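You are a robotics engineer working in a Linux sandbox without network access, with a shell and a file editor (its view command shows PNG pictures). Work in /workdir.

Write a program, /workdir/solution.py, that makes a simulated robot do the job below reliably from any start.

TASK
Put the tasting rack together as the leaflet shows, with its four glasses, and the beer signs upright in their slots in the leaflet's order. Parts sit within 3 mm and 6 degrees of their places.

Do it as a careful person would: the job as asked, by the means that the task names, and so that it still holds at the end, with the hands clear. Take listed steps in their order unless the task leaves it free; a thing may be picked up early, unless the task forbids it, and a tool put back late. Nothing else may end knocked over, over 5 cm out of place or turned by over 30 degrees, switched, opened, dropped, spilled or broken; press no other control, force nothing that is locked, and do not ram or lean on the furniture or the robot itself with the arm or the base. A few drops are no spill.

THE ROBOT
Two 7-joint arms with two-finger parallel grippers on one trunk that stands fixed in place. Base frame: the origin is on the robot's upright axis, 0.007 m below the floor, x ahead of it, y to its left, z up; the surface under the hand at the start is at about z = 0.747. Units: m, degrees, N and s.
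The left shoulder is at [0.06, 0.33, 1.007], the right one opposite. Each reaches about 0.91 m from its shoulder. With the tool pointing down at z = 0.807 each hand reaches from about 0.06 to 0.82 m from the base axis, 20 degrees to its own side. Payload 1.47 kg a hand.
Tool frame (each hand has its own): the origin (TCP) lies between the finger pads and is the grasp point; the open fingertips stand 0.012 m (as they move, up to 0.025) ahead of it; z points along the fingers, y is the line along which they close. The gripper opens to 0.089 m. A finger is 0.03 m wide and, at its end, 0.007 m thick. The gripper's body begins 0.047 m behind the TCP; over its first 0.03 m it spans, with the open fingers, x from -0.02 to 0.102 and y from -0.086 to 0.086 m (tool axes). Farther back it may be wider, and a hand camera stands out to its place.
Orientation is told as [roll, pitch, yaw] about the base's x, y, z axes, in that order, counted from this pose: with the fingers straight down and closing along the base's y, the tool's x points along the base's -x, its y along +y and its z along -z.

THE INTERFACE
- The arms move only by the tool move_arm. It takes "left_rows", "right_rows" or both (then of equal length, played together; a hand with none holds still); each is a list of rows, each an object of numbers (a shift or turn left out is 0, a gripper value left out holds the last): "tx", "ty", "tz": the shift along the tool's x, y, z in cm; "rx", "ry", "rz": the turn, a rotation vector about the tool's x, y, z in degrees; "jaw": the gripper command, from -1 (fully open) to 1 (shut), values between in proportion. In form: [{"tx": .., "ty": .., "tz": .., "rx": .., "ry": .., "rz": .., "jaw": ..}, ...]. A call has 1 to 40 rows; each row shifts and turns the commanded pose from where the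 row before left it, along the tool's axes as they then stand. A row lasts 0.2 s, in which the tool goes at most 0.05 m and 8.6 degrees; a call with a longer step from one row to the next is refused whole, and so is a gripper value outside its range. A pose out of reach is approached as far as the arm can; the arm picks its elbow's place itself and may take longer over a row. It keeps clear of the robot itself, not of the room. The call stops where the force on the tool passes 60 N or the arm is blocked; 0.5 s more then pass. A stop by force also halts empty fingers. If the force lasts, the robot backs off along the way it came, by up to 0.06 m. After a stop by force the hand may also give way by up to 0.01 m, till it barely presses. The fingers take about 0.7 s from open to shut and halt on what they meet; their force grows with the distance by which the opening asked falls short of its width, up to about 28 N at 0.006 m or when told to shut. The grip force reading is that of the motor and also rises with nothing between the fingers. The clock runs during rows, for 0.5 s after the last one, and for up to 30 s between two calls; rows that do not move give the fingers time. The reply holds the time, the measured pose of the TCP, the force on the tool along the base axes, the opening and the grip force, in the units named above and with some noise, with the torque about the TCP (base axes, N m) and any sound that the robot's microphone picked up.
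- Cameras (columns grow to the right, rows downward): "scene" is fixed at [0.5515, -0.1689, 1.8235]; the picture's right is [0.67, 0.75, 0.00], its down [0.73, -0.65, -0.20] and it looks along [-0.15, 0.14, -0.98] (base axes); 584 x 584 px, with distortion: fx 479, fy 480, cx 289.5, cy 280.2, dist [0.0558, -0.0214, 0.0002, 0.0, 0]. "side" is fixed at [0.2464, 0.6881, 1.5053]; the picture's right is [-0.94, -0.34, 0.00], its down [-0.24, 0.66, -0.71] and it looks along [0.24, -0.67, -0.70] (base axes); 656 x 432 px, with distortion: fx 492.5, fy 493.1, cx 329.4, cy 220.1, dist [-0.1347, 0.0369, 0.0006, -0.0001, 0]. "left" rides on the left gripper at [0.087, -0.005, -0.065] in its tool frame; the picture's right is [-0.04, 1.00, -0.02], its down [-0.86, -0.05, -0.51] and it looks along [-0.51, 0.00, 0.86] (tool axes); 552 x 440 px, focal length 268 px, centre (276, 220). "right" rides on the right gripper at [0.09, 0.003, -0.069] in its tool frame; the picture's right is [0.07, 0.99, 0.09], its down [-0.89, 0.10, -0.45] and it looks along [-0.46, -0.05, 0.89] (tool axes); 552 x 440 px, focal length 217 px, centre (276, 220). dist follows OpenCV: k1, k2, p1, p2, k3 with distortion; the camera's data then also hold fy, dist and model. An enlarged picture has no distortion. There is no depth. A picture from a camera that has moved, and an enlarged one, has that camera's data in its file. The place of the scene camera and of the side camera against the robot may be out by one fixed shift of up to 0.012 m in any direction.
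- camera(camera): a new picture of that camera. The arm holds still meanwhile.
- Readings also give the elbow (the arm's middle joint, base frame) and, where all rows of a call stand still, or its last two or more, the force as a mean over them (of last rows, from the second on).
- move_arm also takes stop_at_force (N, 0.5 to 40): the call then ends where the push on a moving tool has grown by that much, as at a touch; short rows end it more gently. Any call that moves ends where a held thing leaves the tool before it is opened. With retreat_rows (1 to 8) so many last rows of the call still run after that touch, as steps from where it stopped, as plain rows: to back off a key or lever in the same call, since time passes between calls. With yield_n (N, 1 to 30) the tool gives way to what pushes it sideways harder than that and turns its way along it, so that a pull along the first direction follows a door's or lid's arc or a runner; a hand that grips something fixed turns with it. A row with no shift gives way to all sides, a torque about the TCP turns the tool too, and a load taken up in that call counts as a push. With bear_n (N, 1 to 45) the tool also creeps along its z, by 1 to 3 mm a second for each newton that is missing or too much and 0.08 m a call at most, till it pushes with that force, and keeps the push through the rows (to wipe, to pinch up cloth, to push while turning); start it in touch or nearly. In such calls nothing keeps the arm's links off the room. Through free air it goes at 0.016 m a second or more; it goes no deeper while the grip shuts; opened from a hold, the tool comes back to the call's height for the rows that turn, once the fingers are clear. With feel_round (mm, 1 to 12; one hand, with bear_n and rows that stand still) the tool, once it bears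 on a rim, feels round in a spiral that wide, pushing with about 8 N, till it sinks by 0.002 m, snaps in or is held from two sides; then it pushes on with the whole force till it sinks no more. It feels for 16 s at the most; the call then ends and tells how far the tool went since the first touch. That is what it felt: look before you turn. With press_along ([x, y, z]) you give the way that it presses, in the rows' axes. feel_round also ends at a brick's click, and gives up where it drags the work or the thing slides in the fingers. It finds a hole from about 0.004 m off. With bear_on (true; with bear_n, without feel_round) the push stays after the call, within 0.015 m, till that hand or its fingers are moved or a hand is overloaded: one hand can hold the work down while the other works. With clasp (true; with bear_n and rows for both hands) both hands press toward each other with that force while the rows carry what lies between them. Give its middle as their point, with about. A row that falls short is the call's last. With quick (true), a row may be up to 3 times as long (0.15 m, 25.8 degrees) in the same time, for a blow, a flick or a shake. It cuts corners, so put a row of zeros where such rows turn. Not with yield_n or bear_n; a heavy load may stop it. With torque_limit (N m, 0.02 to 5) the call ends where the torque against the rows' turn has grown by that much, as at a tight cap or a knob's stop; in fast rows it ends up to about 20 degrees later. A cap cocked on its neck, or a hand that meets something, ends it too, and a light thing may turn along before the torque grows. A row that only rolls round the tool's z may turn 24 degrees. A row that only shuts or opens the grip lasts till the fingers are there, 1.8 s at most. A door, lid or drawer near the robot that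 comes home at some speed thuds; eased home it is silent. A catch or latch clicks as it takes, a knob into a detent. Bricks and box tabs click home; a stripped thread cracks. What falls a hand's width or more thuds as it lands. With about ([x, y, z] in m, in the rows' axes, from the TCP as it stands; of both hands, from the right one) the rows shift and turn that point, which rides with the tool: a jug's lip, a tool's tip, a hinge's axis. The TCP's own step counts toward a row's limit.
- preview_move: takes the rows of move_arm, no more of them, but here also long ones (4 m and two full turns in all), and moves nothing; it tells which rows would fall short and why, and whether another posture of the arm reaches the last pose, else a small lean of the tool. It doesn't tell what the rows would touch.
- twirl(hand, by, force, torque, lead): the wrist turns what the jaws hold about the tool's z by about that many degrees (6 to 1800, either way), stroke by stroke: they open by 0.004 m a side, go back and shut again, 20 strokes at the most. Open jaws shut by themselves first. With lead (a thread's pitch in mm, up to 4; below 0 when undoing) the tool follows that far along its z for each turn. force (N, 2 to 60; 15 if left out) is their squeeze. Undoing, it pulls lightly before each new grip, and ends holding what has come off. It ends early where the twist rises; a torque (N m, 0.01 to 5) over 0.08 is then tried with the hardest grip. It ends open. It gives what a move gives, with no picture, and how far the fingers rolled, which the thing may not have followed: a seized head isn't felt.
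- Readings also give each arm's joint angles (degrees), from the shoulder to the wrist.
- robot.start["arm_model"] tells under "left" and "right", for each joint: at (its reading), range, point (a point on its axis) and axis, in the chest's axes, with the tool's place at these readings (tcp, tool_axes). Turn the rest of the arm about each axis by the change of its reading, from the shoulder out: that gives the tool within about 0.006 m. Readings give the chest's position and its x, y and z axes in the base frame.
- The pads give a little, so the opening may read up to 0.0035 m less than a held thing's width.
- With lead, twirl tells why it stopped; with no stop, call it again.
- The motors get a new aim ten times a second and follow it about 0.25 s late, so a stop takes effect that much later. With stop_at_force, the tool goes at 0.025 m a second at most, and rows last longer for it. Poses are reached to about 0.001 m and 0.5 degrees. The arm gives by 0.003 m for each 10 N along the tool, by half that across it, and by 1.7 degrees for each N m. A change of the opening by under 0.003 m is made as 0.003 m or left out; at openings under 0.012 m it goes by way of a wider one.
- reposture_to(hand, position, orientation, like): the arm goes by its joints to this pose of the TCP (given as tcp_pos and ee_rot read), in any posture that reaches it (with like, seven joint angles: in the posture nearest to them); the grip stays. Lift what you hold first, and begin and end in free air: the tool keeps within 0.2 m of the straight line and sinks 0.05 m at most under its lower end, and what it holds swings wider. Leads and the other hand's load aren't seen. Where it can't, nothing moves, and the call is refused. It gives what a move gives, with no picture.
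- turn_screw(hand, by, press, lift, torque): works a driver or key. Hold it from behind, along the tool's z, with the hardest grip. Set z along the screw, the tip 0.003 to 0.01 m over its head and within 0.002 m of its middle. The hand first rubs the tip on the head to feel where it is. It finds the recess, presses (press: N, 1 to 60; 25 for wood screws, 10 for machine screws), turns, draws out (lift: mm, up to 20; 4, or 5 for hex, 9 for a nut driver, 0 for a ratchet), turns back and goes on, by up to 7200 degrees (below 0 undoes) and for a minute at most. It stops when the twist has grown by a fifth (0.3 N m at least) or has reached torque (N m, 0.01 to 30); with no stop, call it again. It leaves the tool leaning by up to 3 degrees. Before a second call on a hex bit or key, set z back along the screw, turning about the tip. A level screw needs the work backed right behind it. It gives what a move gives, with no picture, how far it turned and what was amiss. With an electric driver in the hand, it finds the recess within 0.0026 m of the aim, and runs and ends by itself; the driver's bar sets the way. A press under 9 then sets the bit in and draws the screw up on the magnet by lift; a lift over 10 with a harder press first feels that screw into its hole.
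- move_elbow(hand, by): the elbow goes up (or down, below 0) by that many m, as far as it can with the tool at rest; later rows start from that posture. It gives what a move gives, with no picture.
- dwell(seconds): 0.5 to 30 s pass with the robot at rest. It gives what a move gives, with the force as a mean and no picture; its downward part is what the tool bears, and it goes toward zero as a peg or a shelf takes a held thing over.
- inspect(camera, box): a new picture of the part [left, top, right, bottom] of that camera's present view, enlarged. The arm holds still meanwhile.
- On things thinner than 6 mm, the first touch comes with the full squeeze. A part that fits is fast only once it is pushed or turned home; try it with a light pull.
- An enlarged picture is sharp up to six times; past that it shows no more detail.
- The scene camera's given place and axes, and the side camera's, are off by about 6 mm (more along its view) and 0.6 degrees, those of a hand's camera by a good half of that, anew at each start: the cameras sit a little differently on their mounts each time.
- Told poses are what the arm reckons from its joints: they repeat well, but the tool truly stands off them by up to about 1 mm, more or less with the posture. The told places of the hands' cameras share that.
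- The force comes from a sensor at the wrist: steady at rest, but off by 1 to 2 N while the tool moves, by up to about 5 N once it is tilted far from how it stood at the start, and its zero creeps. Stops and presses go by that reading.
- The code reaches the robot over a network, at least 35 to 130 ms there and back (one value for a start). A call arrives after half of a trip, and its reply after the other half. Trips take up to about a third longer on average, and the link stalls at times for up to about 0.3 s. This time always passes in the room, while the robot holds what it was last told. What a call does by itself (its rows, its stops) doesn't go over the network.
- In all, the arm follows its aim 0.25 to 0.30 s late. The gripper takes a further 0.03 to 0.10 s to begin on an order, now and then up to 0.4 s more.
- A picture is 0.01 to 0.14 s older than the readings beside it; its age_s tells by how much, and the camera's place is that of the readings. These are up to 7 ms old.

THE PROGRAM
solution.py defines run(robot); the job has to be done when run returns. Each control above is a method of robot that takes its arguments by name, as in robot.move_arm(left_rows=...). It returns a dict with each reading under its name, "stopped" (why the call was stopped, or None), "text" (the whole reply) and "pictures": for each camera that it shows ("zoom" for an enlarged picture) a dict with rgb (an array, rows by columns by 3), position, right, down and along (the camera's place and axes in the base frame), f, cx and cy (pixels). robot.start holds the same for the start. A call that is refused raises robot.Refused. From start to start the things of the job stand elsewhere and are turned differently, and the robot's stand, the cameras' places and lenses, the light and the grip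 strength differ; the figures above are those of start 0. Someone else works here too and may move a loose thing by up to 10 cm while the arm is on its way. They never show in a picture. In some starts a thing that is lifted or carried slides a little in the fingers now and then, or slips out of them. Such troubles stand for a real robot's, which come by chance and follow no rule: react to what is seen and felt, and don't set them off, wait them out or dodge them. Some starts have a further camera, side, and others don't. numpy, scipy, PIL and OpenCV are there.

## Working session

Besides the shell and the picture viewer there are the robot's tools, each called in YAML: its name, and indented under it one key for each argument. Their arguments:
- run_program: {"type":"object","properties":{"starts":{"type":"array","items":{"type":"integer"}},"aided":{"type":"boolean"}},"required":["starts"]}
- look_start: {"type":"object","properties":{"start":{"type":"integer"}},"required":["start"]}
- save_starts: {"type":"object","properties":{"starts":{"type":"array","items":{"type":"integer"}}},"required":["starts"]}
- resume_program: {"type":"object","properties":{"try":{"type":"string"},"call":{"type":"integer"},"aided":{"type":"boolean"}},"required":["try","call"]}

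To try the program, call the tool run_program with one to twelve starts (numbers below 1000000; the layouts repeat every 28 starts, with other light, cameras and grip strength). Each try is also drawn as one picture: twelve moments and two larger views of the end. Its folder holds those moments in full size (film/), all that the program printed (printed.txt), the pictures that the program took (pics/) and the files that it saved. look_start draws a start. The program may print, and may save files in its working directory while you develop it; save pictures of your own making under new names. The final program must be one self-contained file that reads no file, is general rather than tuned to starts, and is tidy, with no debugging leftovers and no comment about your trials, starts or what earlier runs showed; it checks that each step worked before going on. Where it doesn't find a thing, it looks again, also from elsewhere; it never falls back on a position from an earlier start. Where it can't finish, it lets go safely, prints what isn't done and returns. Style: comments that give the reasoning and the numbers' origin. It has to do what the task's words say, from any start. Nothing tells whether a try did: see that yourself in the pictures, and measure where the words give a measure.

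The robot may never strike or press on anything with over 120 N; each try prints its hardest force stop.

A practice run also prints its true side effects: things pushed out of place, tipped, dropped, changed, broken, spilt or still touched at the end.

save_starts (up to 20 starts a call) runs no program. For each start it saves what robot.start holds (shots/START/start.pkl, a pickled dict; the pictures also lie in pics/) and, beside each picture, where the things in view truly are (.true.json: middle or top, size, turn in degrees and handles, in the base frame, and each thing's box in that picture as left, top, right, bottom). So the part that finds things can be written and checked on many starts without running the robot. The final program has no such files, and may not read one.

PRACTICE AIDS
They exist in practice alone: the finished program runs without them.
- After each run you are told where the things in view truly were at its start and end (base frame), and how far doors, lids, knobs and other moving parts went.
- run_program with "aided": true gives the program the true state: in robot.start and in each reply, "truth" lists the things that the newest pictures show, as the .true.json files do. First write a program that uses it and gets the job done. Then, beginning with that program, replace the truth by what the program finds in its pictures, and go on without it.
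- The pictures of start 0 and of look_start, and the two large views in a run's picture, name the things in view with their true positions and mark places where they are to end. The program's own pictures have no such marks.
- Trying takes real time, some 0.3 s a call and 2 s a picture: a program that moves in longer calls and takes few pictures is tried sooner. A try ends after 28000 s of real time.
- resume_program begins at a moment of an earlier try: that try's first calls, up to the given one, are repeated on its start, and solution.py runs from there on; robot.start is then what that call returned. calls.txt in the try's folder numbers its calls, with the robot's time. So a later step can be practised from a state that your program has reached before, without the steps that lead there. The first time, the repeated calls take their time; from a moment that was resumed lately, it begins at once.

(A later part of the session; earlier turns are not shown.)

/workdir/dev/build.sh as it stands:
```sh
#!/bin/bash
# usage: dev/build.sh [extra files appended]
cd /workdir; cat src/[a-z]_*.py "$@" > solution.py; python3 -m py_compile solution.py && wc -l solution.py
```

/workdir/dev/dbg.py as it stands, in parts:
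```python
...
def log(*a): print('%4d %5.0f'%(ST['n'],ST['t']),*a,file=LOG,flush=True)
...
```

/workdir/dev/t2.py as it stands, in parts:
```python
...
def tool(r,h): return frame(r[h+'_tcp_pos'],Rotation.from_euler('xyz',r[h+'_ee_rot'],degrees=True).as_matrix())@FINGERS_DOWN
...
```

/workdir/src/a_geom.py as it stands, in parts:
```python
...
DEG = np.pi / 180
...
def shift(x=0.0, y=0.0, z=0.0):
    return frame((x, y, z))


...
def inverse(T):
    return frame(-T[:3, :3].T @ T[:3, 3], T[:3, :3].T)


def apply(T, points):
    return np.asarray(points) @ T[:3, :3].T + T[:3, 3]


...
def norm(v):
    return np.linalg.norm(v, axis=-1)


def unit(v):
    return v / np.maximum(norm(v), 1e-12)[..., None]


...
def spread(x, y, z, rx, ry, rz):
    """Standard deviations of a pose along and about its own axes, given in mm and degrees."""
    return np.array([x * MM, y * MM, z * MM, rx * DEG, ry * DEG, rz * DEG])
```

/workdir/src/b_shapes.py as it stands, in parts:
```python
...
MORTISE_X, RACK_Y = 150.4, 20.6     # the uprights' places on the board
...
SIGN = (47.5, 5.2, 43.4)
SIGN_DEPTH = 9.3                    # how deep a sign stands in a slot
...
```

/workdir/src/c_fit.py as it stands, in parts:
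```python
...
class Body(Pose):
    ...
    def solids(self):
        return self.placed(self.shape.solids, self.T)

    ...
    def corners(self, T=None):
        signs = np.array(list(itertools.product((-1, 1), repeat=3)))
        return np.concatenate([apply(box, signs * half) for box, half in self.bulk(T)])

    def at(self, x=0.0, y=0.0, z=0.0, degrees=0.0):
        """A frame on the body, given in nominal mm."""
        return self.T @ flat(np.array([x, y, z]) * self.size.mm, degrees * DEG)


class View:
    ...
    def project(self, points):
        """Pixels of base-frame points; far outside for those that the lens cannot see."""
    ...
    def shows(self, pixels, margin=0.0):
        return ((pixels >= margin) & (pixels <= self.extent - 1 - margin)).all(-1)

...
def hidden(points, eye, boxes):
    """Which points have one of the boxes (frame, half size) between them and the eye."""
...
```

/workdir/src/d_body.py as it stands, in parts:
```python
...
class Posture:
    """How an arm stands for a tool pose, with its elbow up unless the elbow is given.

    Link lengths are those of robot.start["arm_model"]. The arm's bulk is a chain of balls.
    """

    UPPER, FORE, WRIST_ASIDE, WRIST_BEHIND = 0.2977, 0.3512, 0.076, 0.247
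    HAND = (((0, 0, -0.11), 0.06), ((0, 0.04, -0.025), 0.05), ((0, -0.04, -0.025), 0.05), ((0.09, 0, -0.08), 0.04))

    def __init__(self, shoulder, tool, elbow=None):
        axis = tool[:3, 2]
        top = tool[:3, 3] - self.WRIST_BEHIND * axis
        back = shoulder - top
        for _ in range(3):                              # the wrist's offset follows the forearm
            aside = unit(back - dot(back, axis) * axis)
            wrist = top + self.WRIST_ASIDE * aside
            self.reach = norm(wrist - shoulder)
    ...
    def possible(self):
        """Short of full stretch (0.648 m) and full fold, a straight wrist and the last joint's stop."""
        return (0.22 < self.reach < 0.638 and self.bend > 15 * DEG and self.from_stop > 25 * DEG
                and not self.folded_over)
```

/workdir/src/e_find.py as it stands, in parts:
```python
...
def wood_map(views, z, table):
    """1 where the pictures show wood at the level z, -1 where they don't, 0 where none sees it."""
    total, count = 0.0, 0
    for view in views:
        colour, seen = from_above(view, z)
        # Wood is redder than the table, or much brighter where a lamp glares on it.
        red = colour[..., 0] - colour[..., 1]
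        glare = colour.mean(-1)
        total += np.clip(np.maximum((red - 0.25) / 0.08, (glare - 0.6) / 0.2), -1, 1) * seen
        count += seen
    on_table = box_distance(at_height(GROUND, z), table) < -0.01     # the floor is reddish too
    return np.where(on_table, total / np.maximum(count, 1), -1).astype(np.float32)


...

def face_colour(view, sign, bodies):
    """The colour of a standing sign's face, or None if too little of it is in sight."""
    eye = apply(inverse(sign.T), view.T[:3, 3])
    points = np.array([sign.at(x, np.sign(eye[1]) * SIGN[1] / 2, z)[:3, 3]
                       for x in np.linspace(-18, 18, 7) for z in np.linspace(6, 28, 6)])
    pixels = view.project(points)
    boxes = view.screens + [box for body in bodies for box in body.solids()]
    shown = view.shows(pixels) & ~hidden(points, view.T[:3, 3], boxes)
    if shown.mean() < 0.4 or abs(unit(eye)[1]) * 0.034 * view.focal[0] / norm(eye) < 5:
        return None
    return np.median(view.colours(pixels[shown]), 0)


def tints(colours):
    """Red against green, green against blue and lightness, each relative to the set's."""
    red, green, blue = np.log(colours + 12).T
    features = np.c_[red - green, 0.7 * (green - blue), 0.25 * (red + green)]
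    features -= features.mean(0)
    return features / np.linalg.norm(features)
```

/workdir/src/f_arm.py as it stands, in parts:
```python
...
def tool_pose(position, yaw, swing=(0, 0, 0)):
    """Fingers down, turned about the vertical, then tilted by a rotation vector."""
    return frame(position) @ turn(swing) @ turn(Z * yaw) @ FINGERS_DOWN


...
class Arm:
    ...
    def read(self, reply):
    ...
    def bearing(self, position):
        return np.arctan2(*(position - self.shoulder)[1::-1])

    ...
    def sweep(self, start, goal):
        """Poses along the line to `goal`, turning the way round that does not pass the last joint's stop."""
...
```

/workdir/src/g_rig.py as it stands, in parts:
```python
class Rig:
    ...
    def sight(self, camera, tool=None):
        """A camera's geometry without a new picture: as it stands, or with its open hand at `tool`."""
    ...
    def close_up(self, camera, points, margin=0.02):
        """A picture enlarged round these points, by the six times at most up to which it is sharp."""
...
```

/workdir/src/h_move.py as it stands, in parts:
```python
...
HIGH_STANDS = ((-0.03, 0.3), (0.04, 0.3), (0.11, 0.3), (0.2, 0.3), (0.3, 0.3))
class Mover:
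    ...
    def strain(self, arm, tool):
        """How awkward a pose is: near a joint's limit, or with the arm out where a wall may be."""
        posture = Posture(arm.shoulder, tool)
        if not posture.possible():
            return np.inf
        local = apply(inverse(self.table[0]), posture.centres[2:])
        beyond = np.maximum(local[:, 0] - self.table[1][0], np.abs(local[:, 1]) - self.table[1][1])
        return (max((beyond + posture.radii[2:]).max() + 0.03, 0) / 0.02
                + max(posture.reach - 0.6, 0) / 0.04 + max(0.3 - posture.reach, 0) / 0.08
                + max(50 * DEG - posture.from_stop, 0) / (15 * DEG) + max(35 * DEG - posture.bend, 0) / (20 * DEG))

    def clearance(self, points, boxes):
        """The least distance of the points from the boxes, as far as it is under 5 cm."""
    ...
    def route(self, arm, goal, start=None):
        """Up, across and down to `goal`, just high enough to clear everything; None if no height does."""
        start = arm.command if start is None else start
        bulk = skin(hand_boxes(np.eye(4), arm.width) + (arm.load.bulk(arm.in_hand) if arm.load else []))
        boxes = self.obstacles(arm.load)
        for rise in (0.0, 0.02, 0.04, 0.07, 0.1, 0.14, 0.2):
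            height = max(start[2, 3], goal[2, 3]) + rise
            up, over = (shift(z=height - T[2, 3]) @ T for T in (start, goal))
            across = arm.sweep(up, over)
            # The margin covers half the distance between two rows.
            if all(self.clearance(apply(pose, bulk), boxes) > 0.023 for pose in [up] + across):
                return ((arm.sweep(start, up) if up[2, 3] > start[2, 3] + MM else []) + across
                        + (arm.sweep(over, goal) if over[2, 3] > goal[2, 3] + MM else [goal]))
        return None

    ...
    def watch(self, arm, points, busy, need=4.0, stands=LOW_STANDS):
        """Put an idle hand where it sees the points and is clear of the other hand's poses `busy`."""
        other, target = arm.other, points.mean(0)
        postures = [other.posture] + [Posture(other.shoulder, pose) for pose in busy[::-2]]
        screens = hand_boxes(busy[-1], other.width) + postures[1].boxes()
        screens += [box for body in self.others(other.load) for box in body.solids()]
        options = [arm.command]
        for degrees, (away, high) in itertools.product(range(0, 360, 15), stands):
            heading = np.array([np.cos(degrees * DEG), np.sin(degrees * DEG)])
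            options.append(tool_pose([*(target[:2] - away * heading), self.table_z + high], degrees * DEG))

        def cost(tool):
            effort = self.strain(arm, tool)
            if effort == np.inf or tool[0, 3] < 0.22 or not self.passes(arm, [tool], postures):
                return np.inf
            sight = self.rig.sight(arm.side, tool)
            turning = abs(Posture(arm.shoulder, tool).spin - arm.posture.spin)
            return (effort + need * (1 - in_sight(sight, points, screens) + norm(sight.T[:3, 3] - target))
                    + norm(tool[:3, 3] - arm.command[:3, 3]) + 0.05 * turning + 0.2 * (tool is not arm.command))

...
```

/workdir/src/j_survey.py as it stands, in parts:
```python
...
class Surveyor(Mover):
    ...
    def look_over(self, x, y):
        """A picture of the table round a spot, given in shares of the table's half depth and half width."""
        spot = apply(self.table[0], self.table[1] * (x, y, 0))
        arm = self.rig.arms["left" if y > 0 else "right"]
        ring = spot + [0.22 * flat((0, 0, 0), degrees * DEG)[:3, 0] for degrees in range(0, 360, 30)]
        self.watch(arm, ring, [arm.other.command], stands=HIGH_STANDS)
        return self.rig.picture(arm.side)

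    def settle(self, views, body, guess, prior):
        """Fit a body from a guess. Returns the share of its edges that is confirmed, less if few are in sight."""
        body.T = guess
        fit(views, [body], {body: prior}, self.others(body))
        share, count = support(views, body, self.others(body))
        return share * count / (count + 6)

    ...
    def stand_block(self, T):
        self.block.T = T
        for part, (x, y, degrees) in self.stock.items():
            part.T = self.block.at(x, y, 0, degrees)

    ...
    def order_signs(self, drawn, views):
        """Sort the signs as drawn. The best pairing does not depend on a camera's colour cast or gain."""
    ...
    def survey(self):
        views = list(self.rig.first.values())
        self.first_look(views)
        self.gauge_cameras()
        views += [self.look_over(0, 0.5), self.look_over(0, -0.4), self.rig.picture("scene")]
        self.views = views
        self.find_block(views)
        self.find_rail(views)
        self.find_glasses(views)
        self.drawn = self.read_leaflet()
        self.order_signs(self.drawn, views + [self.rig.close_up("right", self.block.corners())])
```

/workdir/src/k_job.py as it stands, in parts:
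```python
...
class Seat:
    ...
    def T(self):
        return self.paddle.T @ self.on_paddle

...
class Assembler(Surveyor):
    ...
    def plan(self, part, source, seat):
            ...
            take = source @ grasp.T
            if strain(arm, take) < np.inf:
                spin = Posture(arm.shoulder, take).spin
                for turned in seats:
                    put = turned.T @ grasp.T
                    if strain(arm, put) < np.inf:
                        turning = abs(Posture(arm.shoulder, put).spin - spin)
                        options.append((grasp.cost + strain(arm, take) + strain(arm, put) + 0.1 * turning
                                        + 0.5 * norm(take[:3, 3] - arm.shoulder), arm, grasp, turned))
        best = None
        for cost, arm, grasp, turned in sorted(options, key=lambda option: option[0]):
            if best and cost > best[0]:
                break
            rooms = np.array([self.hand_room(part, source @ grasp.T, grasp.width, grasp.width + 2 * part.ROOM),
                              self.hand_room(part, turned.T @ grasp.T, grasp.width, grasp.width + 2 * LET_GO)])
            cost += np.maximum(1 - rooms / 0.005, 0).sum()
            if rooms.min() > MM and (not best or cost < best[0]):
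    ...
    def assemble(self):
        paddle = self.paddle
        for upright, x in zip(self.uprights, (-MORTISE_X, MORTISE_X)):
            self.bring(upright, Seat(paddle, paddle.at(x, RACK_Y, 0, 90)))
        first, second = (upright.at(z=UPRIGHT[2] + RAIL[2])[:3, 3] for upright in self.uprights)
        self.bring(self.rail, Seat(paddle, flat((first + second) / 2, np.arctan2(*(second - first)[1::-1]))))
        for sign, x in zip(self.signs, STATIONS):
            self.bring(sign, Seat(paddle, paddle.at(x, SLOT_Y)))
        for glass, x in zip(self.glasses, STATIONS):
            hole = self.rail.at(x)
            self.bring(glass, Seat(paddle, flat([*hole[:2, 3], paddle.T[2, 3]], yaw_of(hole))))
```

run_program:
  starts: [4]
  aided: true

```text
start 4: the program ran to its end; ended at 76 s after 30 calls; force stops 0; side effects: none; picture: runs/010_start4/film.png
truly, at the start (base frame, m): tasting paddle middle [0.5, 0.117, 0.755], turned -97.0 degrees; rack upright middle [0.426, -0.241, 0.784], turned 97.0 degrees; rack upright middle [0.523, -0.229, 0.784], turned 97.0 degrees; glass rail middle [0.666, -0.028, 0.765], turned 80.0 degrees; tasting glass middle [0.78, 0.4, 0.791], turned 33.0 degrees; tasting glass middle [0.421, 0.302, 0.791], turned 148.0 degrees; tasting glass middle [0.628, 0.244, 0.791], turned 103.0 degrees; tasting glass middle [0.649, 0.429, 0.791], turned 104.0 degrees; red beer sign middle [0.49, -0.155, 0.776], turned -83.0 degrees; green beer sign middle [0.541, -0.149, 0.776], turned -83.0 degrees; yellow beer sign middle [0.44, -0.161, 0.776], turned 97.0 degrees; black beer sign middle [0.39, -0.167, 0.776], turned 97.0 degrees; slotted block middle [0.469, -0.192, 0.755], turned -83.0 degrees; wooden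 rest middle [0.666, -0.028, 0.753], turned -100.0 degrees
truly, at the end (base frame, m): tasting paddle middle [0.5, 0.117, 0.755], turned -97.0 degrees; rack upright middle [0.426, -0.241, 0.784], turned 97.0 degrees; rack upright middle [0.523, -0.229, 0.784], turned 97.0 degrees; glass rail middle [0.666, -0.028, 0.765], turned 80.0 degrees; tasting glass middle [0.78, 0.4, 0.791], turned 33.0 degrees; tasting glass middle [0.421, 0.302, 0.791], turned 148.0 degrees; tasting glass middle [0.628, 0.244, 0.791], turned 103.0 degrees; tasting glass middle [0.649, 0.429, 0.791], turned 104.0 degrees; red beer sign middle [0.49, -0.155, 0.776], turned -83.0 degrees; green beer sign middle [0.541, -0.149, 0.776], turned -83.0 degrees; yellow beer sign middle [0.44, -0.161, 0.776], turned 97.0 degrees; black beer sign middle [0.39, -0.167, 0.776], turned 97.0 degrees; wooden rest middle [0.666, -0.028, 0.753], turned -100.0 degrees; slotted block middle [0.469, -0.192, 0.755], turned -83.0 degrees; rack leaflet middle [0.853, 0.016, 0.871], turned -93.0 degrees
FAIL no place for the right hand to wait
```

```bash
cd /workdir; cat $(ls -d runs/* | tail -1)/log.txt | cut -c1-260 | head -70
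```

```text
   1     6     r 12 [0.232 0.023 0.965] e [ 0.8 -0.1 -0.3] w88.8 F [-0.2 -0.2  0.2] M [0.01, -0.03, 0.0] spin 311 elb -7 gap 133   
   2    10     l 16 [0.494 0.093 0.982] e [ 0.2 -0.7  0.7] w88.8 F [ 0.  -0.2  0. ] M [0.03, 0.0, 0.01] spin 100 elb -5 gap 40   
   5    21     r 47 [ 0.356 -0.206  1.017] e [ 0.1 -0.1  0.3] w88.8 F [-0.2  0.1  0. ] M [-0.02, -0.03, 0.0] spin 53 elb -110 gap 116   
   7    26     l 17 [0.447 0.132 1.005] e [-0.2 -0.4  0.2] w88.8 F [ 0.6 -1.   0.8] M [0.16, 0.12, 0.06] spin 157 elb 33 gap 203   
   9    30     l 17 [0.507 0.104 0.986] e [ 0.2 -0.1  0.1] w88.8 F [-0.2  0.6 -0.1] M [-0.09, -0.03, 0.02] spin 228 elb -18 gap 213   
  11    34     l 15 [0.541 0.184 0.982] e [-0.5 -0.1  0.5] w88.8 F [0.2 0.4 0.3] M [-0.03, 0.02, 0.01] spin 278 elb -25 gap 329   
  13    38     l 12 [0.578 0.286 0.936] e [-0.   0.3  0.2] w88.8 F [0.1 0.2 0. ] M [-0.03, 0.02, 0.01] spin 245 elb -28 gap 359   
  14    41     r 15 [0.479 0.112 0.943] e [ 0.7 -1.1  1.8] w88.8 F [ 0.1 -0.1 -0.1] M [0.0, 0.01, 0.0] spin 60 elb 33 gap 28   
  17    45     l 7 [0.618 0.289 0.966] e [0.4 0.8 0.4] w88.8 F [-0.1  0.1  0. ] M [-0.01, -0.01, 0.01] spin 244 elb -37 gap 30   
  18    49     r 20 [0.482 0.055 0.96 ] e [-0.  -0.1 -0.3] w88.8 F [ 0.3 -0.1 -0.1] M [0.0, 0.04, -0.02] spin 164 elb 45 gap 82   
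  21    55     r 16 [0.394 0.012 0.978] e [-0.3  0.3 -0.5] w88.8 F [-0.1 -0.1  0.1] M [0.0, 0.0, -0.01] spin 212 elb -24 gap 175   
  23    59     r 15 [0.497 0.097 0.944] e [-0.1 -0.1 -0.3] w88.8 F [ 0.  -0.1  0.3] M [0.01, -0.01, -0.01] spin 287 elb 20 gap 93   
  24    59 gauged 11 size 0.9485 z 0.7460 wob [0.3 0.3 0.5 0.  0.  0. ]
  25    66     l 29 [0.636 0.266 1.046] e [0.2 0.3 0.1] w88.8 F [-0.1 -0.3 -0.2] M [0.04, -0.01, 0.01] spin 81 elb -10 gap 63   
  28    66 find_block True 6
  28    66 find_rail True 6
  28    66 find_glasses True 6
  30    66 order False [[25.0, 23.0, 19.0], [86.0, 66.0, 14.0], [28.0, 43.0, 23.0], [63.0, 24.0, 16.0]] [np.float64(0.0), np.float64(0.0)]
  30    66 [(np.float64(0.87), 0.43), (np.float64(0.74), 0.42), (np.float64(0.79), 0.39), (np.float64(0.78), 0.26), (np.float64(0.57), 0.22), (np.float64(0.5), 0.21), (np.float64(0.35), 0.16), (np.float64(0.35), 0.15)]
  30    66 PLAN upright ('0.86', 'left', 'w12', array([ 0.,  0., 52.]), array([ 0.,  0., -1.]))
  30    66 Traceback (most recent call last):
  File "solution.py", line 1687, in run
    J=Assembler(Spy(robot)); J.survey(); log([(round(a,2),round(float(b),2)) for a,b,_ in J.results]); J.assemble()
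                                                                                                       ~~~~~~~~~~^^
  File "solution.py", line 1621, in assemble
    self.bring(upright, Seat(paddle, paddle.at(x, RACK_Y, 0, 90)))
    ~~~~~~~~~~^^^^^^^^^^^^^^^^^^^^^^^^^^^^^^^^^^^^^^^^^^^^^^^^^^^^
  File "solution.py", line 1613, in bring
    self.watch(arm.other, part.corners(put @ inverse(grasp.T)), busy)
    ~~~~~~~~~~^^^^^^^^^^^^^^^^^^^^^^^^^^^^^^^^^^^^^^^^^^^^^^^^^^^^^^^
  File "solution.py", line 1164, in watch
    raise Mishap(f"no place for the {arm.side} hand to wait")
<run_path>.Mishap: no place for the right hand to wait

  30    66 cpu 15.418658574999998
```

```bash
cd /workdir && cat > dev/ed.py <<'E'
def sub(name,*pairs):
    import glob
    p=glob.glob(f'/workdir/src/{name}_*.py')[0] if len(name)==1 else name
    s=open(p).read()
    for a,b in zip(pairs[::2],pairs[1::2]):
        if isinstance(a,tuple):
            i=s.index(a[0]); j=s.index(a[1],i+1) if a[1] else len(s); s=s[:i]+b+s[j:]
        else:
            assert s.count(a)==1,(name,s.count(a),a); s=s.replace(a,b)
    open(p,'w').write(s)
E
python3 - <<'E'
exec(open('/workdir/dev/ed.py').read())
sub('h','''                + max(50 * DEG - posture.from_stop, 0) / (15 * DEG) + max(35 * DEG - posture.bend, 0) / (20 * DEG))
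''','''                + max(50 * DEG - posture.from_stop, 0) / (15 * DEG) + max(35 * DEG - posture.bend, 0) / (20 * DEG)
                + max(-arm.outward * tool[1, 3], 0) / 0.2)
''','near a joint\'s limit, or with the arm out where a wall may be.','out where a wall may be, near a joint\'s limit, or on the other arm\'s side.',
'''        options = [arm.command]
''','''        options = [arm.command]
        for x, y, spin in itertools.product((0.3, 0.42, 0.55), (0.25, 0.35, 0.47), (90, 180, 270)):
            place = np.array([x, arm.outward * y, self.table_z + 0.28])
            options.append(tool_pose(place, arm.bearing(place) + spin * DEG))
''','tool[0, 3] < 0.22','tool[0, 3] < 0.27')
sub('e',('def face_colour','def tints'),'''def face_colour(view, sign, bodies, top):
    """The colour of a standing sign's top or of its nearer face; None if too little of it is in sight."""
    eye = apply(inverse(sign.T), view.T[:3, 3]) / sign.size.mm
    high = SIGN[2] - SIGN_DEPTH
    spots = [(0, high)] if top else [(np.sign(eye[1]) * SIGN[1] / 2, z) for z in np.linspace(6, high - 6, 6)]
    breadth = SIGN[1] * unit(eye)[2] if top else high * abs(unit(eye)[1])
    points = np.array([sign.at(x, y, z)[:3, 3] for x in np.linspace(-18, 18, 9) for y, z in spots])
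    pixels = view.project(points)
    boxes = view.screens + [box for body in bodies for box in body.solids()]
    shown = view.shows(pixels) & ~hidden(points, view.T[:3, 3], boxes)
    if shown.mean() < 0.4 or breadth * view.focal[0] / norm(eye) < 6:
        return None
    return np.median(view.colours(pixels[shown]), 0)


''')
sub('j','''        for view in views:
            colours = [face_colour(view, sign, self.known) for sign in self.signs]
''','''        for view, top in itertools.product(views, (False, True)):
            colours = [face_colour(view, sign, self.known, top) for sign in self.signs]
''','[arm.other.command], stands=HIGH_STANDS)','[arm.other.command], need=10, stands=HIGH_STANDS)',
'''        self.order_signs(self.drawn, views + [self.rig.close_up("right", self.block.corners())])
''','''        arm = self.rig.arms["right"]
        points = np.array([part.at(z=60)[:3, 3] for part in self.stock])
        self.watch(arm, points, [arm.other.command], need=10)
        near = [self.rig.close_up("right", self.block.corners(), 0.03)]
        self.settle(near + views, self.block, self.block.T, spread(2, 2, 0, 0, 0, 1))
        self.stand_block(self.block.T)
        self.order_signs(self.drawn, views + near)
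''')
sub('k','''        for upright, x in zip(self.uprights, (-MORTISE_X, MORTISE_X)):
''','''        far = np.sign(paddle.T[1, 0]) * MORTISE_X
        for upright, x in zip(self.uprights, (far, -far)):
''','+ 0.5 * norm(take[:3, 3] - arm.shoulder)','+ 2 * norm(take[:3, 3] - arm.shoulder)')
E
cat > dev/l.sh <<'E'
#!/bin/bash
# last run's log (or of the newest run of start $1)
cd /workdir; cat $(ls -d runs/*${1:+_start$1} | tail -1)/log.txt
E
chmod +x dev/l.sh; dev/build.sh dev/dbg.py
```

```text
1704 solution.py
```

run_program:
  starts: [4]
  aided: true

```text
start 4: the program ran to its end; ended at 72 s after 30 calls; force stops 0; side effects: none; picture: runs/011_start4/film.png
truly, at the start (base frame, m): tasting paddle middle [0.5, 0.117, 0.755], turned -97.0 degrees; rack upright middle [0.426, -0.241, 0.784], turned 97.0 degrees; rack upright middle [0.523, -0.229, 0.784], turned 97.0 degrees; glass rail middle [0.666, -0.028, 0.765], turned 80.0 degrees; tasting glass middle [0.78, 0.4, 0.791], turned 33.0 degrees; tasting glass middle [0.421, 0.302, 0.791], turned 148.0 degrees; tasting glass middle [0.628, 0.244, 0.791], turned 103.0 degrees; tasting glass middle [0.649, 0.429, 0.791], turned 104.0 degrees; red beer sign middle [0.49, -0.155, 0.776], turned -83.0 degrees; green beer sign middle [0.541, -0.149, 0.776], turned -83.0 degrees; yellow beer sign middle [0.44, -0.161, 0.776], turned 97.0 degrees; black beer sign middle [0.39, -0.167, 0.776], turned 97.0 degrees; slotted block middle [0.469, -0.192, 0.755], turned -83.0 degrees; wooden rest middle [0.666, -0.028, 0.753], turned -100.0 degrees
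truly, at the end (base frame, m): tasting paddle middle [0.5, 0.117, 0.755], turned -97.0 degrees; rack upright middle [0.426, -0.241, 0.784], turned 97.0 degrees; rack upright middle [0.523, -0.229, 0.784], turned 97.0 degrees; glass rail middle [0.666, -0.028, 0.765], turned 80.0 degrees; tasting glass middle [0.78, 0.4, 0.791], turned 33.0 degrees; tasting glass middle [0.421, 0.302, 0.791], turned 148.0 degrees; tasting glass middle [0.628, 0.244, 0.791], turned 103.0 degrees; tasting glass middle [0.649, 0.429, 0.791], turned 104.0 degrees; red beer sign middle [0.49, -0.155, 0.776], turned -83.0 degrees; green beer sign middle [0.541, -0.149, 0.776], turned -83.0 degrees; yellow beer sign middle [0.44, -0.161, 0.776], turned 97.0 degrees; black beer sign middle [0.39, -0.167, 0.776], turned 97.0 degrees; slotted block middle [0.469, -0.192, 0.755], turned -83.0 degrees; wooden rest middle [0.666, -0.028, 0.753], turned -100.0 degrees
FAIL the left arm stopped: out of reach
```

```bash
cd /workdir; dev/l.sh | cut -c1-240 | sed -n '/order/,$p' | head -70
```

```text
  27    61 order True [[25.0, 23.0, 20.0], [87.0, 66.0, 14.0], [28.0, 43.0, 23.0], [63.0, 24.0, 16.0]] [np.float64(0.9926987588405609), np.float64(0.7566925808787346)]
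  27    61 [(np.float64(0.88), 0.46), (np.float64(0.84), 0.44), (np.float64(0.82), 0.42), (np.float64(0.84), 0.38), (np.float64(0.61), 0.23), (np.float64(0.29), 0.18), (np.float64(0.32), 0.14), (np.float64(0.28), 0.14)]
  27    61 PLAN upright ('3.12', 'left', 'w12', array([ 0.,  0., 52.]), array([ 0.,  0., -1.]))
  28    64     r 12 [ 0.55  -0.351  1.026] e [ 0.8 -0.1  0.5] w88.8 F [ 0.  -0.2  0. ] M [0.03, 0.01, 0.0] spin 90 elb -7 gap 402   
  29    68     r 14 [ 0.567 -0.383  0.936] e [0.1 0.2 0.4] w88.8 F [ 0.  -0.4 -0.1] M [0.04, 0.01, 0.0] spin 141 elb -30 gap 403   
  30    72     l 25 [ 0.427 -0.229  1.024] e [   2.9  -12.  -163.5] w88.8 F [ 0.  -0.4 -0.1] M [0.05, -0.01, 0.01] spin 245 elb 2 gap 44  out of reach 
  30    72 Traceback (most recent call last):
  File "solution.py", line 1700, in run
    J=Assembler(Spy(robot)); J.survey(); log([(round(a,2),round(float(b),2)) for a,b,_ in J.results]); J.assemble()
                                                                                                       ~~~~~~~~~~^^
  File "solution.py", line 1634, in assemble
    self.bring(upright, Seat(paddle, paddle.at(x, RACK_Y, 0, 90)))
    ~~~~~~~~~~^^^^^^^^^^^^^^^^^^^^^^^^^^^^^^^^^^^^^^^^^^^^^^^^^^^^
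  File "solution.py", line 1626, in bring
    self.pick(arm, part, grasp)
    ~~~~~~~~~^^^^^^^^^^^^^^^^^^
  File "solution.py", line 1564, in pick
    self.travel(arm, shift(z=LOOK_FROM) @ part.T @ grasp.T, OPEN)
    ~~~~~~~~~~~^^^^^^^^^^^^^^^^^^^^^^^^^^^^^^^^^^^^^^^^^^^^^^^^^^
  File "solution.py", line 1135, in travel
    self.go(arm, path, width)
    ~~~~~~~^^^^^^^^^^^^^^^^^^
  File "solution.py", line 1126, in go
    raise Mishap(f"the {arm.side} arm stopped: {stop}")
<run_path>.Mishap: the left arm stopped: out of reach

  30    72 cpu 12.808811325999999
```

```bash
cd /workdir && python3 - <<'E'
exec(open('/workdir/dev/ed.py').read())
sub('h',('        for rise in (0.0, 0.02','            # The margin'),'''        for height in min(start[2, 3], goal[2, 3]) + np.arange(0, 0.3, 0.02):
            up, over = (shift(z=max(height - T[2, 3], 0)) @ T for T in (start, goal))
            if max(Posture(arm.shoulder, T).reach for T in (up, over)) > Posture.STRETCHED:
                break
            across = arm.sweep(up, over)
''')
sub('d','''0.076, 0.247
''','''0.076, 0.247
    STRETCHED = 0.647
''','0.22 < self.reach < 0.638','0.22 < self.reach < self.STRETCHED - 0.009',' (0.648 m)','')
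E
dev/build.sh dev/dbg.py
```

```text
1706 solution.py
```

run_program:
  starts: [4]
  aided: true

```text
start 4: the program ran to its end; ended at 203 s after 125 calls; force stops 0; side effects: rack sign green is still touched; picture: runs/012_start4/film.png
truly, at the start (base frame, m): tasting paddle middle [0.5, 0.117, 0.755], turned -97.0 degrees; rack upright middle [0.426, -0.241, 0.784], turned 97.0 degrees; rack upright middle [0.523, -0.229, 0.784], turned 97.0 degrees; glass rail middle [0.666, -0.028, 0.765], turned 80.0 degrees; tasting glass middle [0.78, 0.4, 0.791], turned 33.0 degrees; tasting glass middle [0.421, 0.302, 0.791], turned 148.0 degrees; tasting glass middle [0.628, 0.244, 0.791], turned 103.0 degrees; tasting glass middle [0.649, 0.429, 0.791], turned 104.0 degrees; red beer sign middle [0.49, -0.155, 0.776], turned -83.0 degrees; green beer sign middle [0.541, -0.149, 0.776], turned -83.0 degrees; yellow beer sign middle [0.44, -0.161, 0.776], turned 97.0 degrees; black beer sign middle [0.39, -0.167, 0.776], turned 97.0 degrees; slotted block middle [0.469, -0.192, 0.755], turned -83.0 degrees; wooden rest middle [0.666, -0.028, 0.753], turned -100.0 degrees
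truly, at the end (base frame, m): tasting paddle middle [0.5, 0.117, 0.755], turned -97.0 degrees; rack upright middle [0.541, 0.294, 0.784], turned 82.0 degrees; rack upright middle [0.508, 0.012, 0.784], turned 83.0 degrees; glass rail middle [0.524, 0.153, 0.809], turned 83.0 degrees; tasting glass middle [0.78, 0.4, 0.791], turned 33.0 degrees; tasting glass middle [0.421, 0.302, 0.791], turned 148.0 degrees; tasting glass middle [0.628, 0.244, 0.791], turned 103.0 degrees; tasting glass middle [0.649, 0.429, 0.791], turned 104.0 degrees; red beer sign middle [0.491, -0.155, 0.776], turned -83.0 degrees; green beer sign middle [0.476, 0.19, 0.8], turned -97.0 degrees; yellow beer sign middle [0.467, 0.128, 0.776], turned 83.0 degrees; black beer sign middle [0.459, 0.063, 0.776], turned 83.0 degrees; wooden rest middle [0.666, -0.028, 0.753], turned -100.0 degrees; slotted block middle [0.47, -0.192, 0.755], turned -83.0 degrees; rack leaflet middle [0.853, 0.016, 0.871], turned -93.0 degrees
FAIL the sign is not where it should be
```

```bash
cd /workdir; dev/l.sh | cut -c1-240 | sed -n '/order/,$p' | head -70
```

```text
  27    54 order True [[25.0, 23.0, 20.0], [87.0, 66.0, 14.0], [28.0, 43.0, 23.0], [63.0, 24.0, 16.0]] [np.float64(0.9934372901916504), np.float64(0.7567940950393677)]
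  27    54 [(np.float64(0.88), 0.45), (np.float64(0.83), 0.43), (np.float64(0.8), 0.41), (np.float64(0.86), 0.38), (np.float64(0.56), 0.23), (np.float64(0.25), 0.18), (np.float64(0.06), 0.14), (np.float64(0.33), 0.14)]
  27    54 PLAN upright ('3.12', 'left', 'w12', array([ 0.,  0., 52.]), array([ 0.,  0., -1.]))
  28    57     r 8 [ 0.55  -0.351  1.027] e [ 0.7 -0.3 -0.5] w88.8 F [ 0.1 -0.4  0.2] M [0.05, 0.0, -0.01] spin 90 elb -7 gap 403   
  29    62     l 21 [ 0.426 -0.241  0.861] e [ 0.1  0.1 -0.8] w88.8 F [ 0.  -0.1  0.1] M [0.01, 0.0, 0.01] spin 244 elb -4 gap 42   
  31    62   measure#5 upright [ 0.6 -0.1  0.2 -0.  -0.7 -0. ] [('l', '0.81/88'), ('r', '0.58/84')] [ 0.2 -0.4 -0.1]
  32    64     l 5 [ 0.426 -0.242  0.853] e [ 0.1  0.3 -0.8] w28.0 F [ 0.  -0.3  0.1] M [0.04, 0.0, 0.02] spin 244 elb -4 gap 41   
  33    66     l 10 [ 0.426 -0.242  0.816] e [ 0.4  0.2 -0.8] w28.0 F [-0.2 -0.2  0.2] M [0.02, -0.03, 0.01] spin 244 elb -5 gap 34 {'stop_at_force': 6}  
  34    68     l 3 [ 0.426 -0.241  0.816] e [ 0.3  0.  -0.5] w11.6 F [-0.2  0.   0.1] M [0.0, -0.02, 0.02] spin 244 elb -5 gap 33   
  35    70     l 5 [ 0.426 -0.241  0.836] e [ 0.2 -0.2 -0.9] w11.6 F [-0.1 -0.2 -0.6] M [0.03, -0.01, 0.01] spin 244 elb -5 gap 37 {'stop_at_force': 20}  
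  36    75     l 23 [0.542 0.294 0.844] e [ 0.3  0.  -1.3] w11.6 F [ 0.1 -0.2 -0.1] M [0.03, 0.01, 0.02] spin 177 elb -24 gap 386   
  38    75   paddle [-0.3 -0.4  0. ] [('l', '0.98/87', array([-0. , -0.2,  0. ])), ('r', '0.99/83', array([ 0.3,  0.1, -0.1]))]
  38    75   measure#6 upright [ 0.1 -0.6 -0.4 -0.3  1.4  0.3] [('l', '0.85/59'), ('r', '0.84/31')] [ 0.5  0.1 -0.1]
  39    76     l 3 [0.54  0.295 0.837] e [ 0.5  0.  -1. ] w11.6 F [ 0.1 -0.3 -0.2] M [0.04, 0.02, 0.01] spin 177 elb -24 gap 386   
  40    79     l 12 [0.54  0.295 0.816] e [ 0.6  0.2 -3. ] w11.6 F [ 0.4 -0.3  3.3] M [-0.03, 0.13, 0.02] spin 177 elb -28 gap 383 {'stop_at_force': 5}  
  41    81     l 3 [0.539 0.296 0.814] e [-0.3 -0.2 -1.1] w21.6 F [ 0.2 -0.1 -0.2] M [0.01, 0.03, 0.01] spin 177 elb -28 gap 382   
  42    82     l 5 [0.54  0.296 0.859] e [ 0.5 -0.3 -1. ] w21.6 F [-0.1  0.1 -0.3] M [-0.01, 0.01, 0.01] spin 177 elb -19 gap 391   
  43    84     l 3 [0.54  0.296 0.87 ] e [-0.1 -0.8 -1.7] w88.4 F [0. 0. 0.] M [0.0, 0.0, 0.0] spin 177 elb -16 gap 394   
  45    84   paddle [-0.1  0.1  0. ] [('l', '0.98/144', array([-0. , -0.2, -0. ])), ('r', '0.98/83', array([ 0.3,  0. , -0.1]))]
  45    84   measure#7 upright [-0.6  0.6 -0.7  0.3  0.9 -0.7] [('l', '0.85/60'), ('r', '0.89/37')] [ 0.1  0.3 -0.9]
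  45    84 SITS upright [-0.4  0.3 -0.5  0.3  0.9 -0.8]
  45    84 PLAN upright ('1.15', 'right', 'w12', array([ 0.,  0., 52.]), array([ 0.,  0., -1.]))
  46    86     l 9 [0.679 0.113 0.937] e [ 0.1 -0.3 -1. ] w88.4 F [ 0.1 -0.2 -0.1] M [0.02, 0.01, 0.0] spin 229 elb -28 gap 349   
  47    90     r 17 [ 0.522 -0.23   0.861] e [-0.4  0.5 -0.6] w88.8 F [ 0.  -0.3 -0.1] M [0.02, 0.01, 0.01] spin 174 elb -18 gap 221   
  48    90   measure#8 upright [-0.   0.5 -1.1  0.2 -0.9 -0.3] [('r', '0.92/61')] [-0.8 -0.3 -1.4]
  49    92     r 5 [ 0.522 -0.23   0.851] e [ 0.4  0.6 -0.2] w28.0 F [-0.1 -0.3  0.2] M [0.05, -0.01, 0.02] spin 174 elb -21 gap 224   
  50    95     r 10 [ 0.521 -0.23   0.814] e [-0.8  0.3 -0.1] w27.6 F [-0.1 -0.2  0. ] M [0.02, -0.01, 0.0] spin 174 elb -28 gap 229 {'stop_at_force': 6}  
  51    96     r 3 [ 0.521 -0.23   0.814] e [-0.6  0.2 -0.2] w11.6 F [-0.3  0.1  0.2] M [0.01, -0.03, 0.0] spin 174 elb -28 gap 229   
  52    98     r 4 [ 0.521 -0.23   0.835] e [-0.3  0.7 -0.7] w11.6 F [-0.2 -0.2 -0.4] M [0.03, -0.01, 0.0] spin 174 elb -23 gap 226 {'stop_at_force': 20}  
  53   102     r 16 [0.506 0.012 0.842] e [0.1 0.2 0.4] w11.6 F [-0.1 -0.1 -0.1] M [-0.01, 0.0, 0.01] spin 135 elb -23 gap 46   
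  55   102   paddle [-0.   0.6 -0.1] [('l', '1.00/103', array([ 0.2,  0. , -0. ])), ('r', '1.00/90', array([-0.1, -0. ,  0.2]))]
  55   102   measure#9 upright [ 0.  -0.1  1.   0.4  1.1 -0. ] [('l', '0.83/70'), ('r', '0.80/41')] [-0.   0.2 -0.4]
  56   103     r 3 [0.505 0.013 0.837] e [-0.3  0.3 -0.4] w11.6 F [ 0.  -0.3 -0.4] M [0.04, 0.01, 0.01] spin 134 elb -24 gap 49   
  57   106     r 12 [0.505 0.013 0.815] e [ 0.6  0.3 -1.3] w11.6 F [-0.6 -0.2  1.8] M [-0.02, 0.0, 0.0] spin 134 elb -25 gap 57 {'stop_at_force': 5}  
  58   108     r 3 [0.505 0.013 0.814] e [ 0.7  0.4 -0.1] w21.6 F [0.2 0.1 0. ] M [-0.03, 0.05, 0.01] spin 134 elb -25 gap 58   
  59   109     r 5 [0.506 0.012 0.859] e [ 1.2  0.9 -0.2] w21.6 F [ 0.  -0.3 -0.1] M [0.02, 0.02, 0.0] spin 134 elb -22 gap 43   
  60   110     r 3 [0.506 0.013 0.869] e [ 1.1  0.5 -0.9] w88.8 F [0. 0. 0.] M [-0.01, 0.01, 0.01] spin 135 elb -21 gap 41   
  62   110   paddle [0.  0.1 0.1] [('l', '0.97/73', array([0.2, 0.1, 0. ])), ('r', '1.00/106', array([-0.2, -0. ,  0.2]))]
  62   110   measure#10 upright [ 0.4 -0.2 -1.  -0.1 -0.3 -0.1] [('l', '0.77/78'), ('r', '0.82/39')] [-0.9  0.2 -1.1]
  62   110 SITS upright [ 0.2 -0.4 -0.8 -0.2  0.  -0.3]
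  62   110 PLAN rail ('2.47', 'right', 'w56', array([-16.,   0.,  12.]), array([ 0.,  0., -1.]))
  63   113     l 10 [0.577 0.348 0.937] e [ 1.   0.7 -0.7] w88.4 F [ 0.1 -0.4  0.2] M [0.05, 0.02, 0.01] spin 253 elb -34 gap 211   
  64   117     r 15 [ 0.664 -0.044  0.827] e [-0.1  0.8 -0.3] w88.8 F [-0.1  0.   0. ] M [-0.01, -0.01, 0.0] spin 234 elb -3 gap 214   
  66   117   measure#11 rail [ 0.1  0.6  1.3 -0.8  0.1 -0. ] [('l', '0.85/88'), ('r', '0.96/194')] [-0.7 -0.1 -0.4]
  67   119     r 5 [ 0.663 -0.045  0.82 ] e [-1.1  1.  -0.4] w66.8 F [-0.2  0.1 -0.1] M [-0.03, -0.02, 0.01] spin 234 elb -3 gap 216   
  68   122     r 10 [ 0.663 -0.045  0.783] e [-0.7  1.  -0.6] w66.8 F [ 0.  -0.2  0. ] M [0.03, 0.0, 0.01] spin 234 elb -4 gap 225 {'stop_at_force': 6}  
  69   123     r 3 [ 0.663 -0.045  0.783] e [-0.7  0.9 -0.7] w56.4 F [-0.2 -0.2  0. ] M [0.12, -0.03, 0.01] spin 234 elb -2 gap 225   
  70   125     r 5 [ 0.662 -0.044  0.803] e [-0.6  0.4 -0.5] w56.4 F [ 0.1 -0.1 -1. ] M [-0.02, 0.02, 0.01] spin 234 elb -2 gap 219 {'stop_at_force': 20}  
  71   129     r 17 [0.524 0.137 0.854] e [-0.3  0.9  0.4] w56.4 F [ 0.1 -0.1 -0.7] M [-0.03, 0.03, 0.01] spin 218 elb 2 gap 45   
  73   129   paddle [ 0.3 -0.7  0. ] [('l', '0.94/62', array([-0.1, -0. ,  0.1])), ('r', '1.00/20', array([ 0.1, -0.1,  0.1]))]
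  73   129   measure#12 rail [ 0.2 -0.6  0.   0.1 -0.   0. ] [('l', '0.97/114'), ('r', '0.89/193')] [-0.9  0.3 -0.4]
  74   130     r 3 [0.522 0.137 0.849] e [ 0.   1.1 -0. ] w56.4 F [ 0.1  0.  -0.9] M [-0.02, 0.01, 0.02] spin 218 elb 2 gap 46   
  75   133     r 12 [0.522 0.137 0.827] e [-0.4  0.5 -0.8] w56.4 F [-0.7 -0.1  0.2] M [-0.09, -0.1, 0.04] spin 218 elb 2 gap 53 {'stop_at_force': 5}  
  76   135     r 3 [0.522 0.137 0.826] e [-0.4  0.8 -0.2] w66.8 F [ 0.3 -0.3 -0.2] M [0.04, 0.04, 0.01] spin 218 elb 2 gap 53   
  77   136     r 5 [0.522 0.137 0.871] e [-0.3  1.  -0. ] w66.8 F [-0.2 -0.2 -0.3] M [0.03, -0.02, 0.0] spin 218 elb 2 gap 43   
  78   138     r 3 [0.522 0.137 0.882] e [-0.2  0.6 -0.5] w88.8 F [ 0.1 -0.2 -0.2] M [0.02, 0.01, 0.0] spin 218 elb 2 gap 42   
  80   138   paddle [-0.1 -0.  -0. ] [('l', '0.92/130', array([-0. , -0.1,  0.1])), ('r', '0.96/75', array([0. , 0. , 0.1]))]
  80   138   measure#13 rail [ 0.1 -0.3 -0.   0.1  0.2 -0. ] [('l', '0.97/174'), ('r', '0.88/193')] [-1.3 -0.4 -0.6]
  80   138 SITS rail [-0.   0.2 -0.3 -0.   0.   0.1]
  80   138 PLAN sign ('1.48', 'right', 'w5', array([ 0.,  0., 43.]), array([ 0.,  0., -1.]))
  81   141     r 11 [ 0.39  -0.168  0.853] e [-0.8  0.9 -1.1] w88.8 F [-0.1 -0.2 -0.3] M [0.0, -0.01, 0.01] spin 250 elb 0 gap 360   
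  83   141   measure#14 sign [-2.7  0.9  0.7 -0.   0.2 -0.6] [('l', '0.71/24'), ('r', '0.79/70')] [-0.6  2.5  0.2]
  84   143     r 5 [ 0.39  -0.165  0.845] e [-0.6  0.9 -0.4] w20.4 F [ 0.1  0.  -0.1] M [-0.01, 0.03, 0.0] spin 250 elb 1 gap 360   
  85   145     r 10 [ 0.39  -0.165  0.808] e [-0.2  0.7 -0.7] w20.4 F [-0.1 -0.2 -0.1] M [0.01, 0.02, 0.01] spin 250 elb 0 gap 367 {'stop_at_force': 6}  
  86   147     r 3 [ 0.39  -0.165  0.808] e [-0.2  0.6 -0.6] w4.8 F [-0.2 -0.2 -0.1] M [0.0, 0.01, 0.01] spin 250 elb 0 gap 367   
  87   149     r 5 [ 0.391 -0.165  0.828] e [-0.3  1.1 -1. ] w4.8 F [-0.1 -0.1  0. ] M [0.0, 0.01, 0.0] spin 250 elb -0 gap 363 {'stop_at_force': 20}  
  88   152     r 14 [0.459 0.064 0.831] e [-0.  1.  0.] w4.8 F [-0.2 -0.2  0. ] M [0.01, -0.01, 0.01] spin 219 elb 4 gap 131   
  90   152   paddle [ 0.2  0.1 -0.1] [('l', '0.99/73', array([ 0.1,  0. , -0.1])), ('r', '0.92/38', array([-0.1, -0. ,  0.1]))]
  90   152   measure#15 sign [ 2.3  0.1  0.2 -0.1  0.3 -0.3] [('l', '0.75/44'), ('r', '0.86/42')] [-0.3  0.2  0.5]
  91   154     r 3 [0.458 0.066 0.825] e [-0.4  0.7 -0.1] w4.8 F [ 0.1 -0.1 -0.1] M [0.01, 0.03, 0.0] spin 218 elb 4 gap 131   
```

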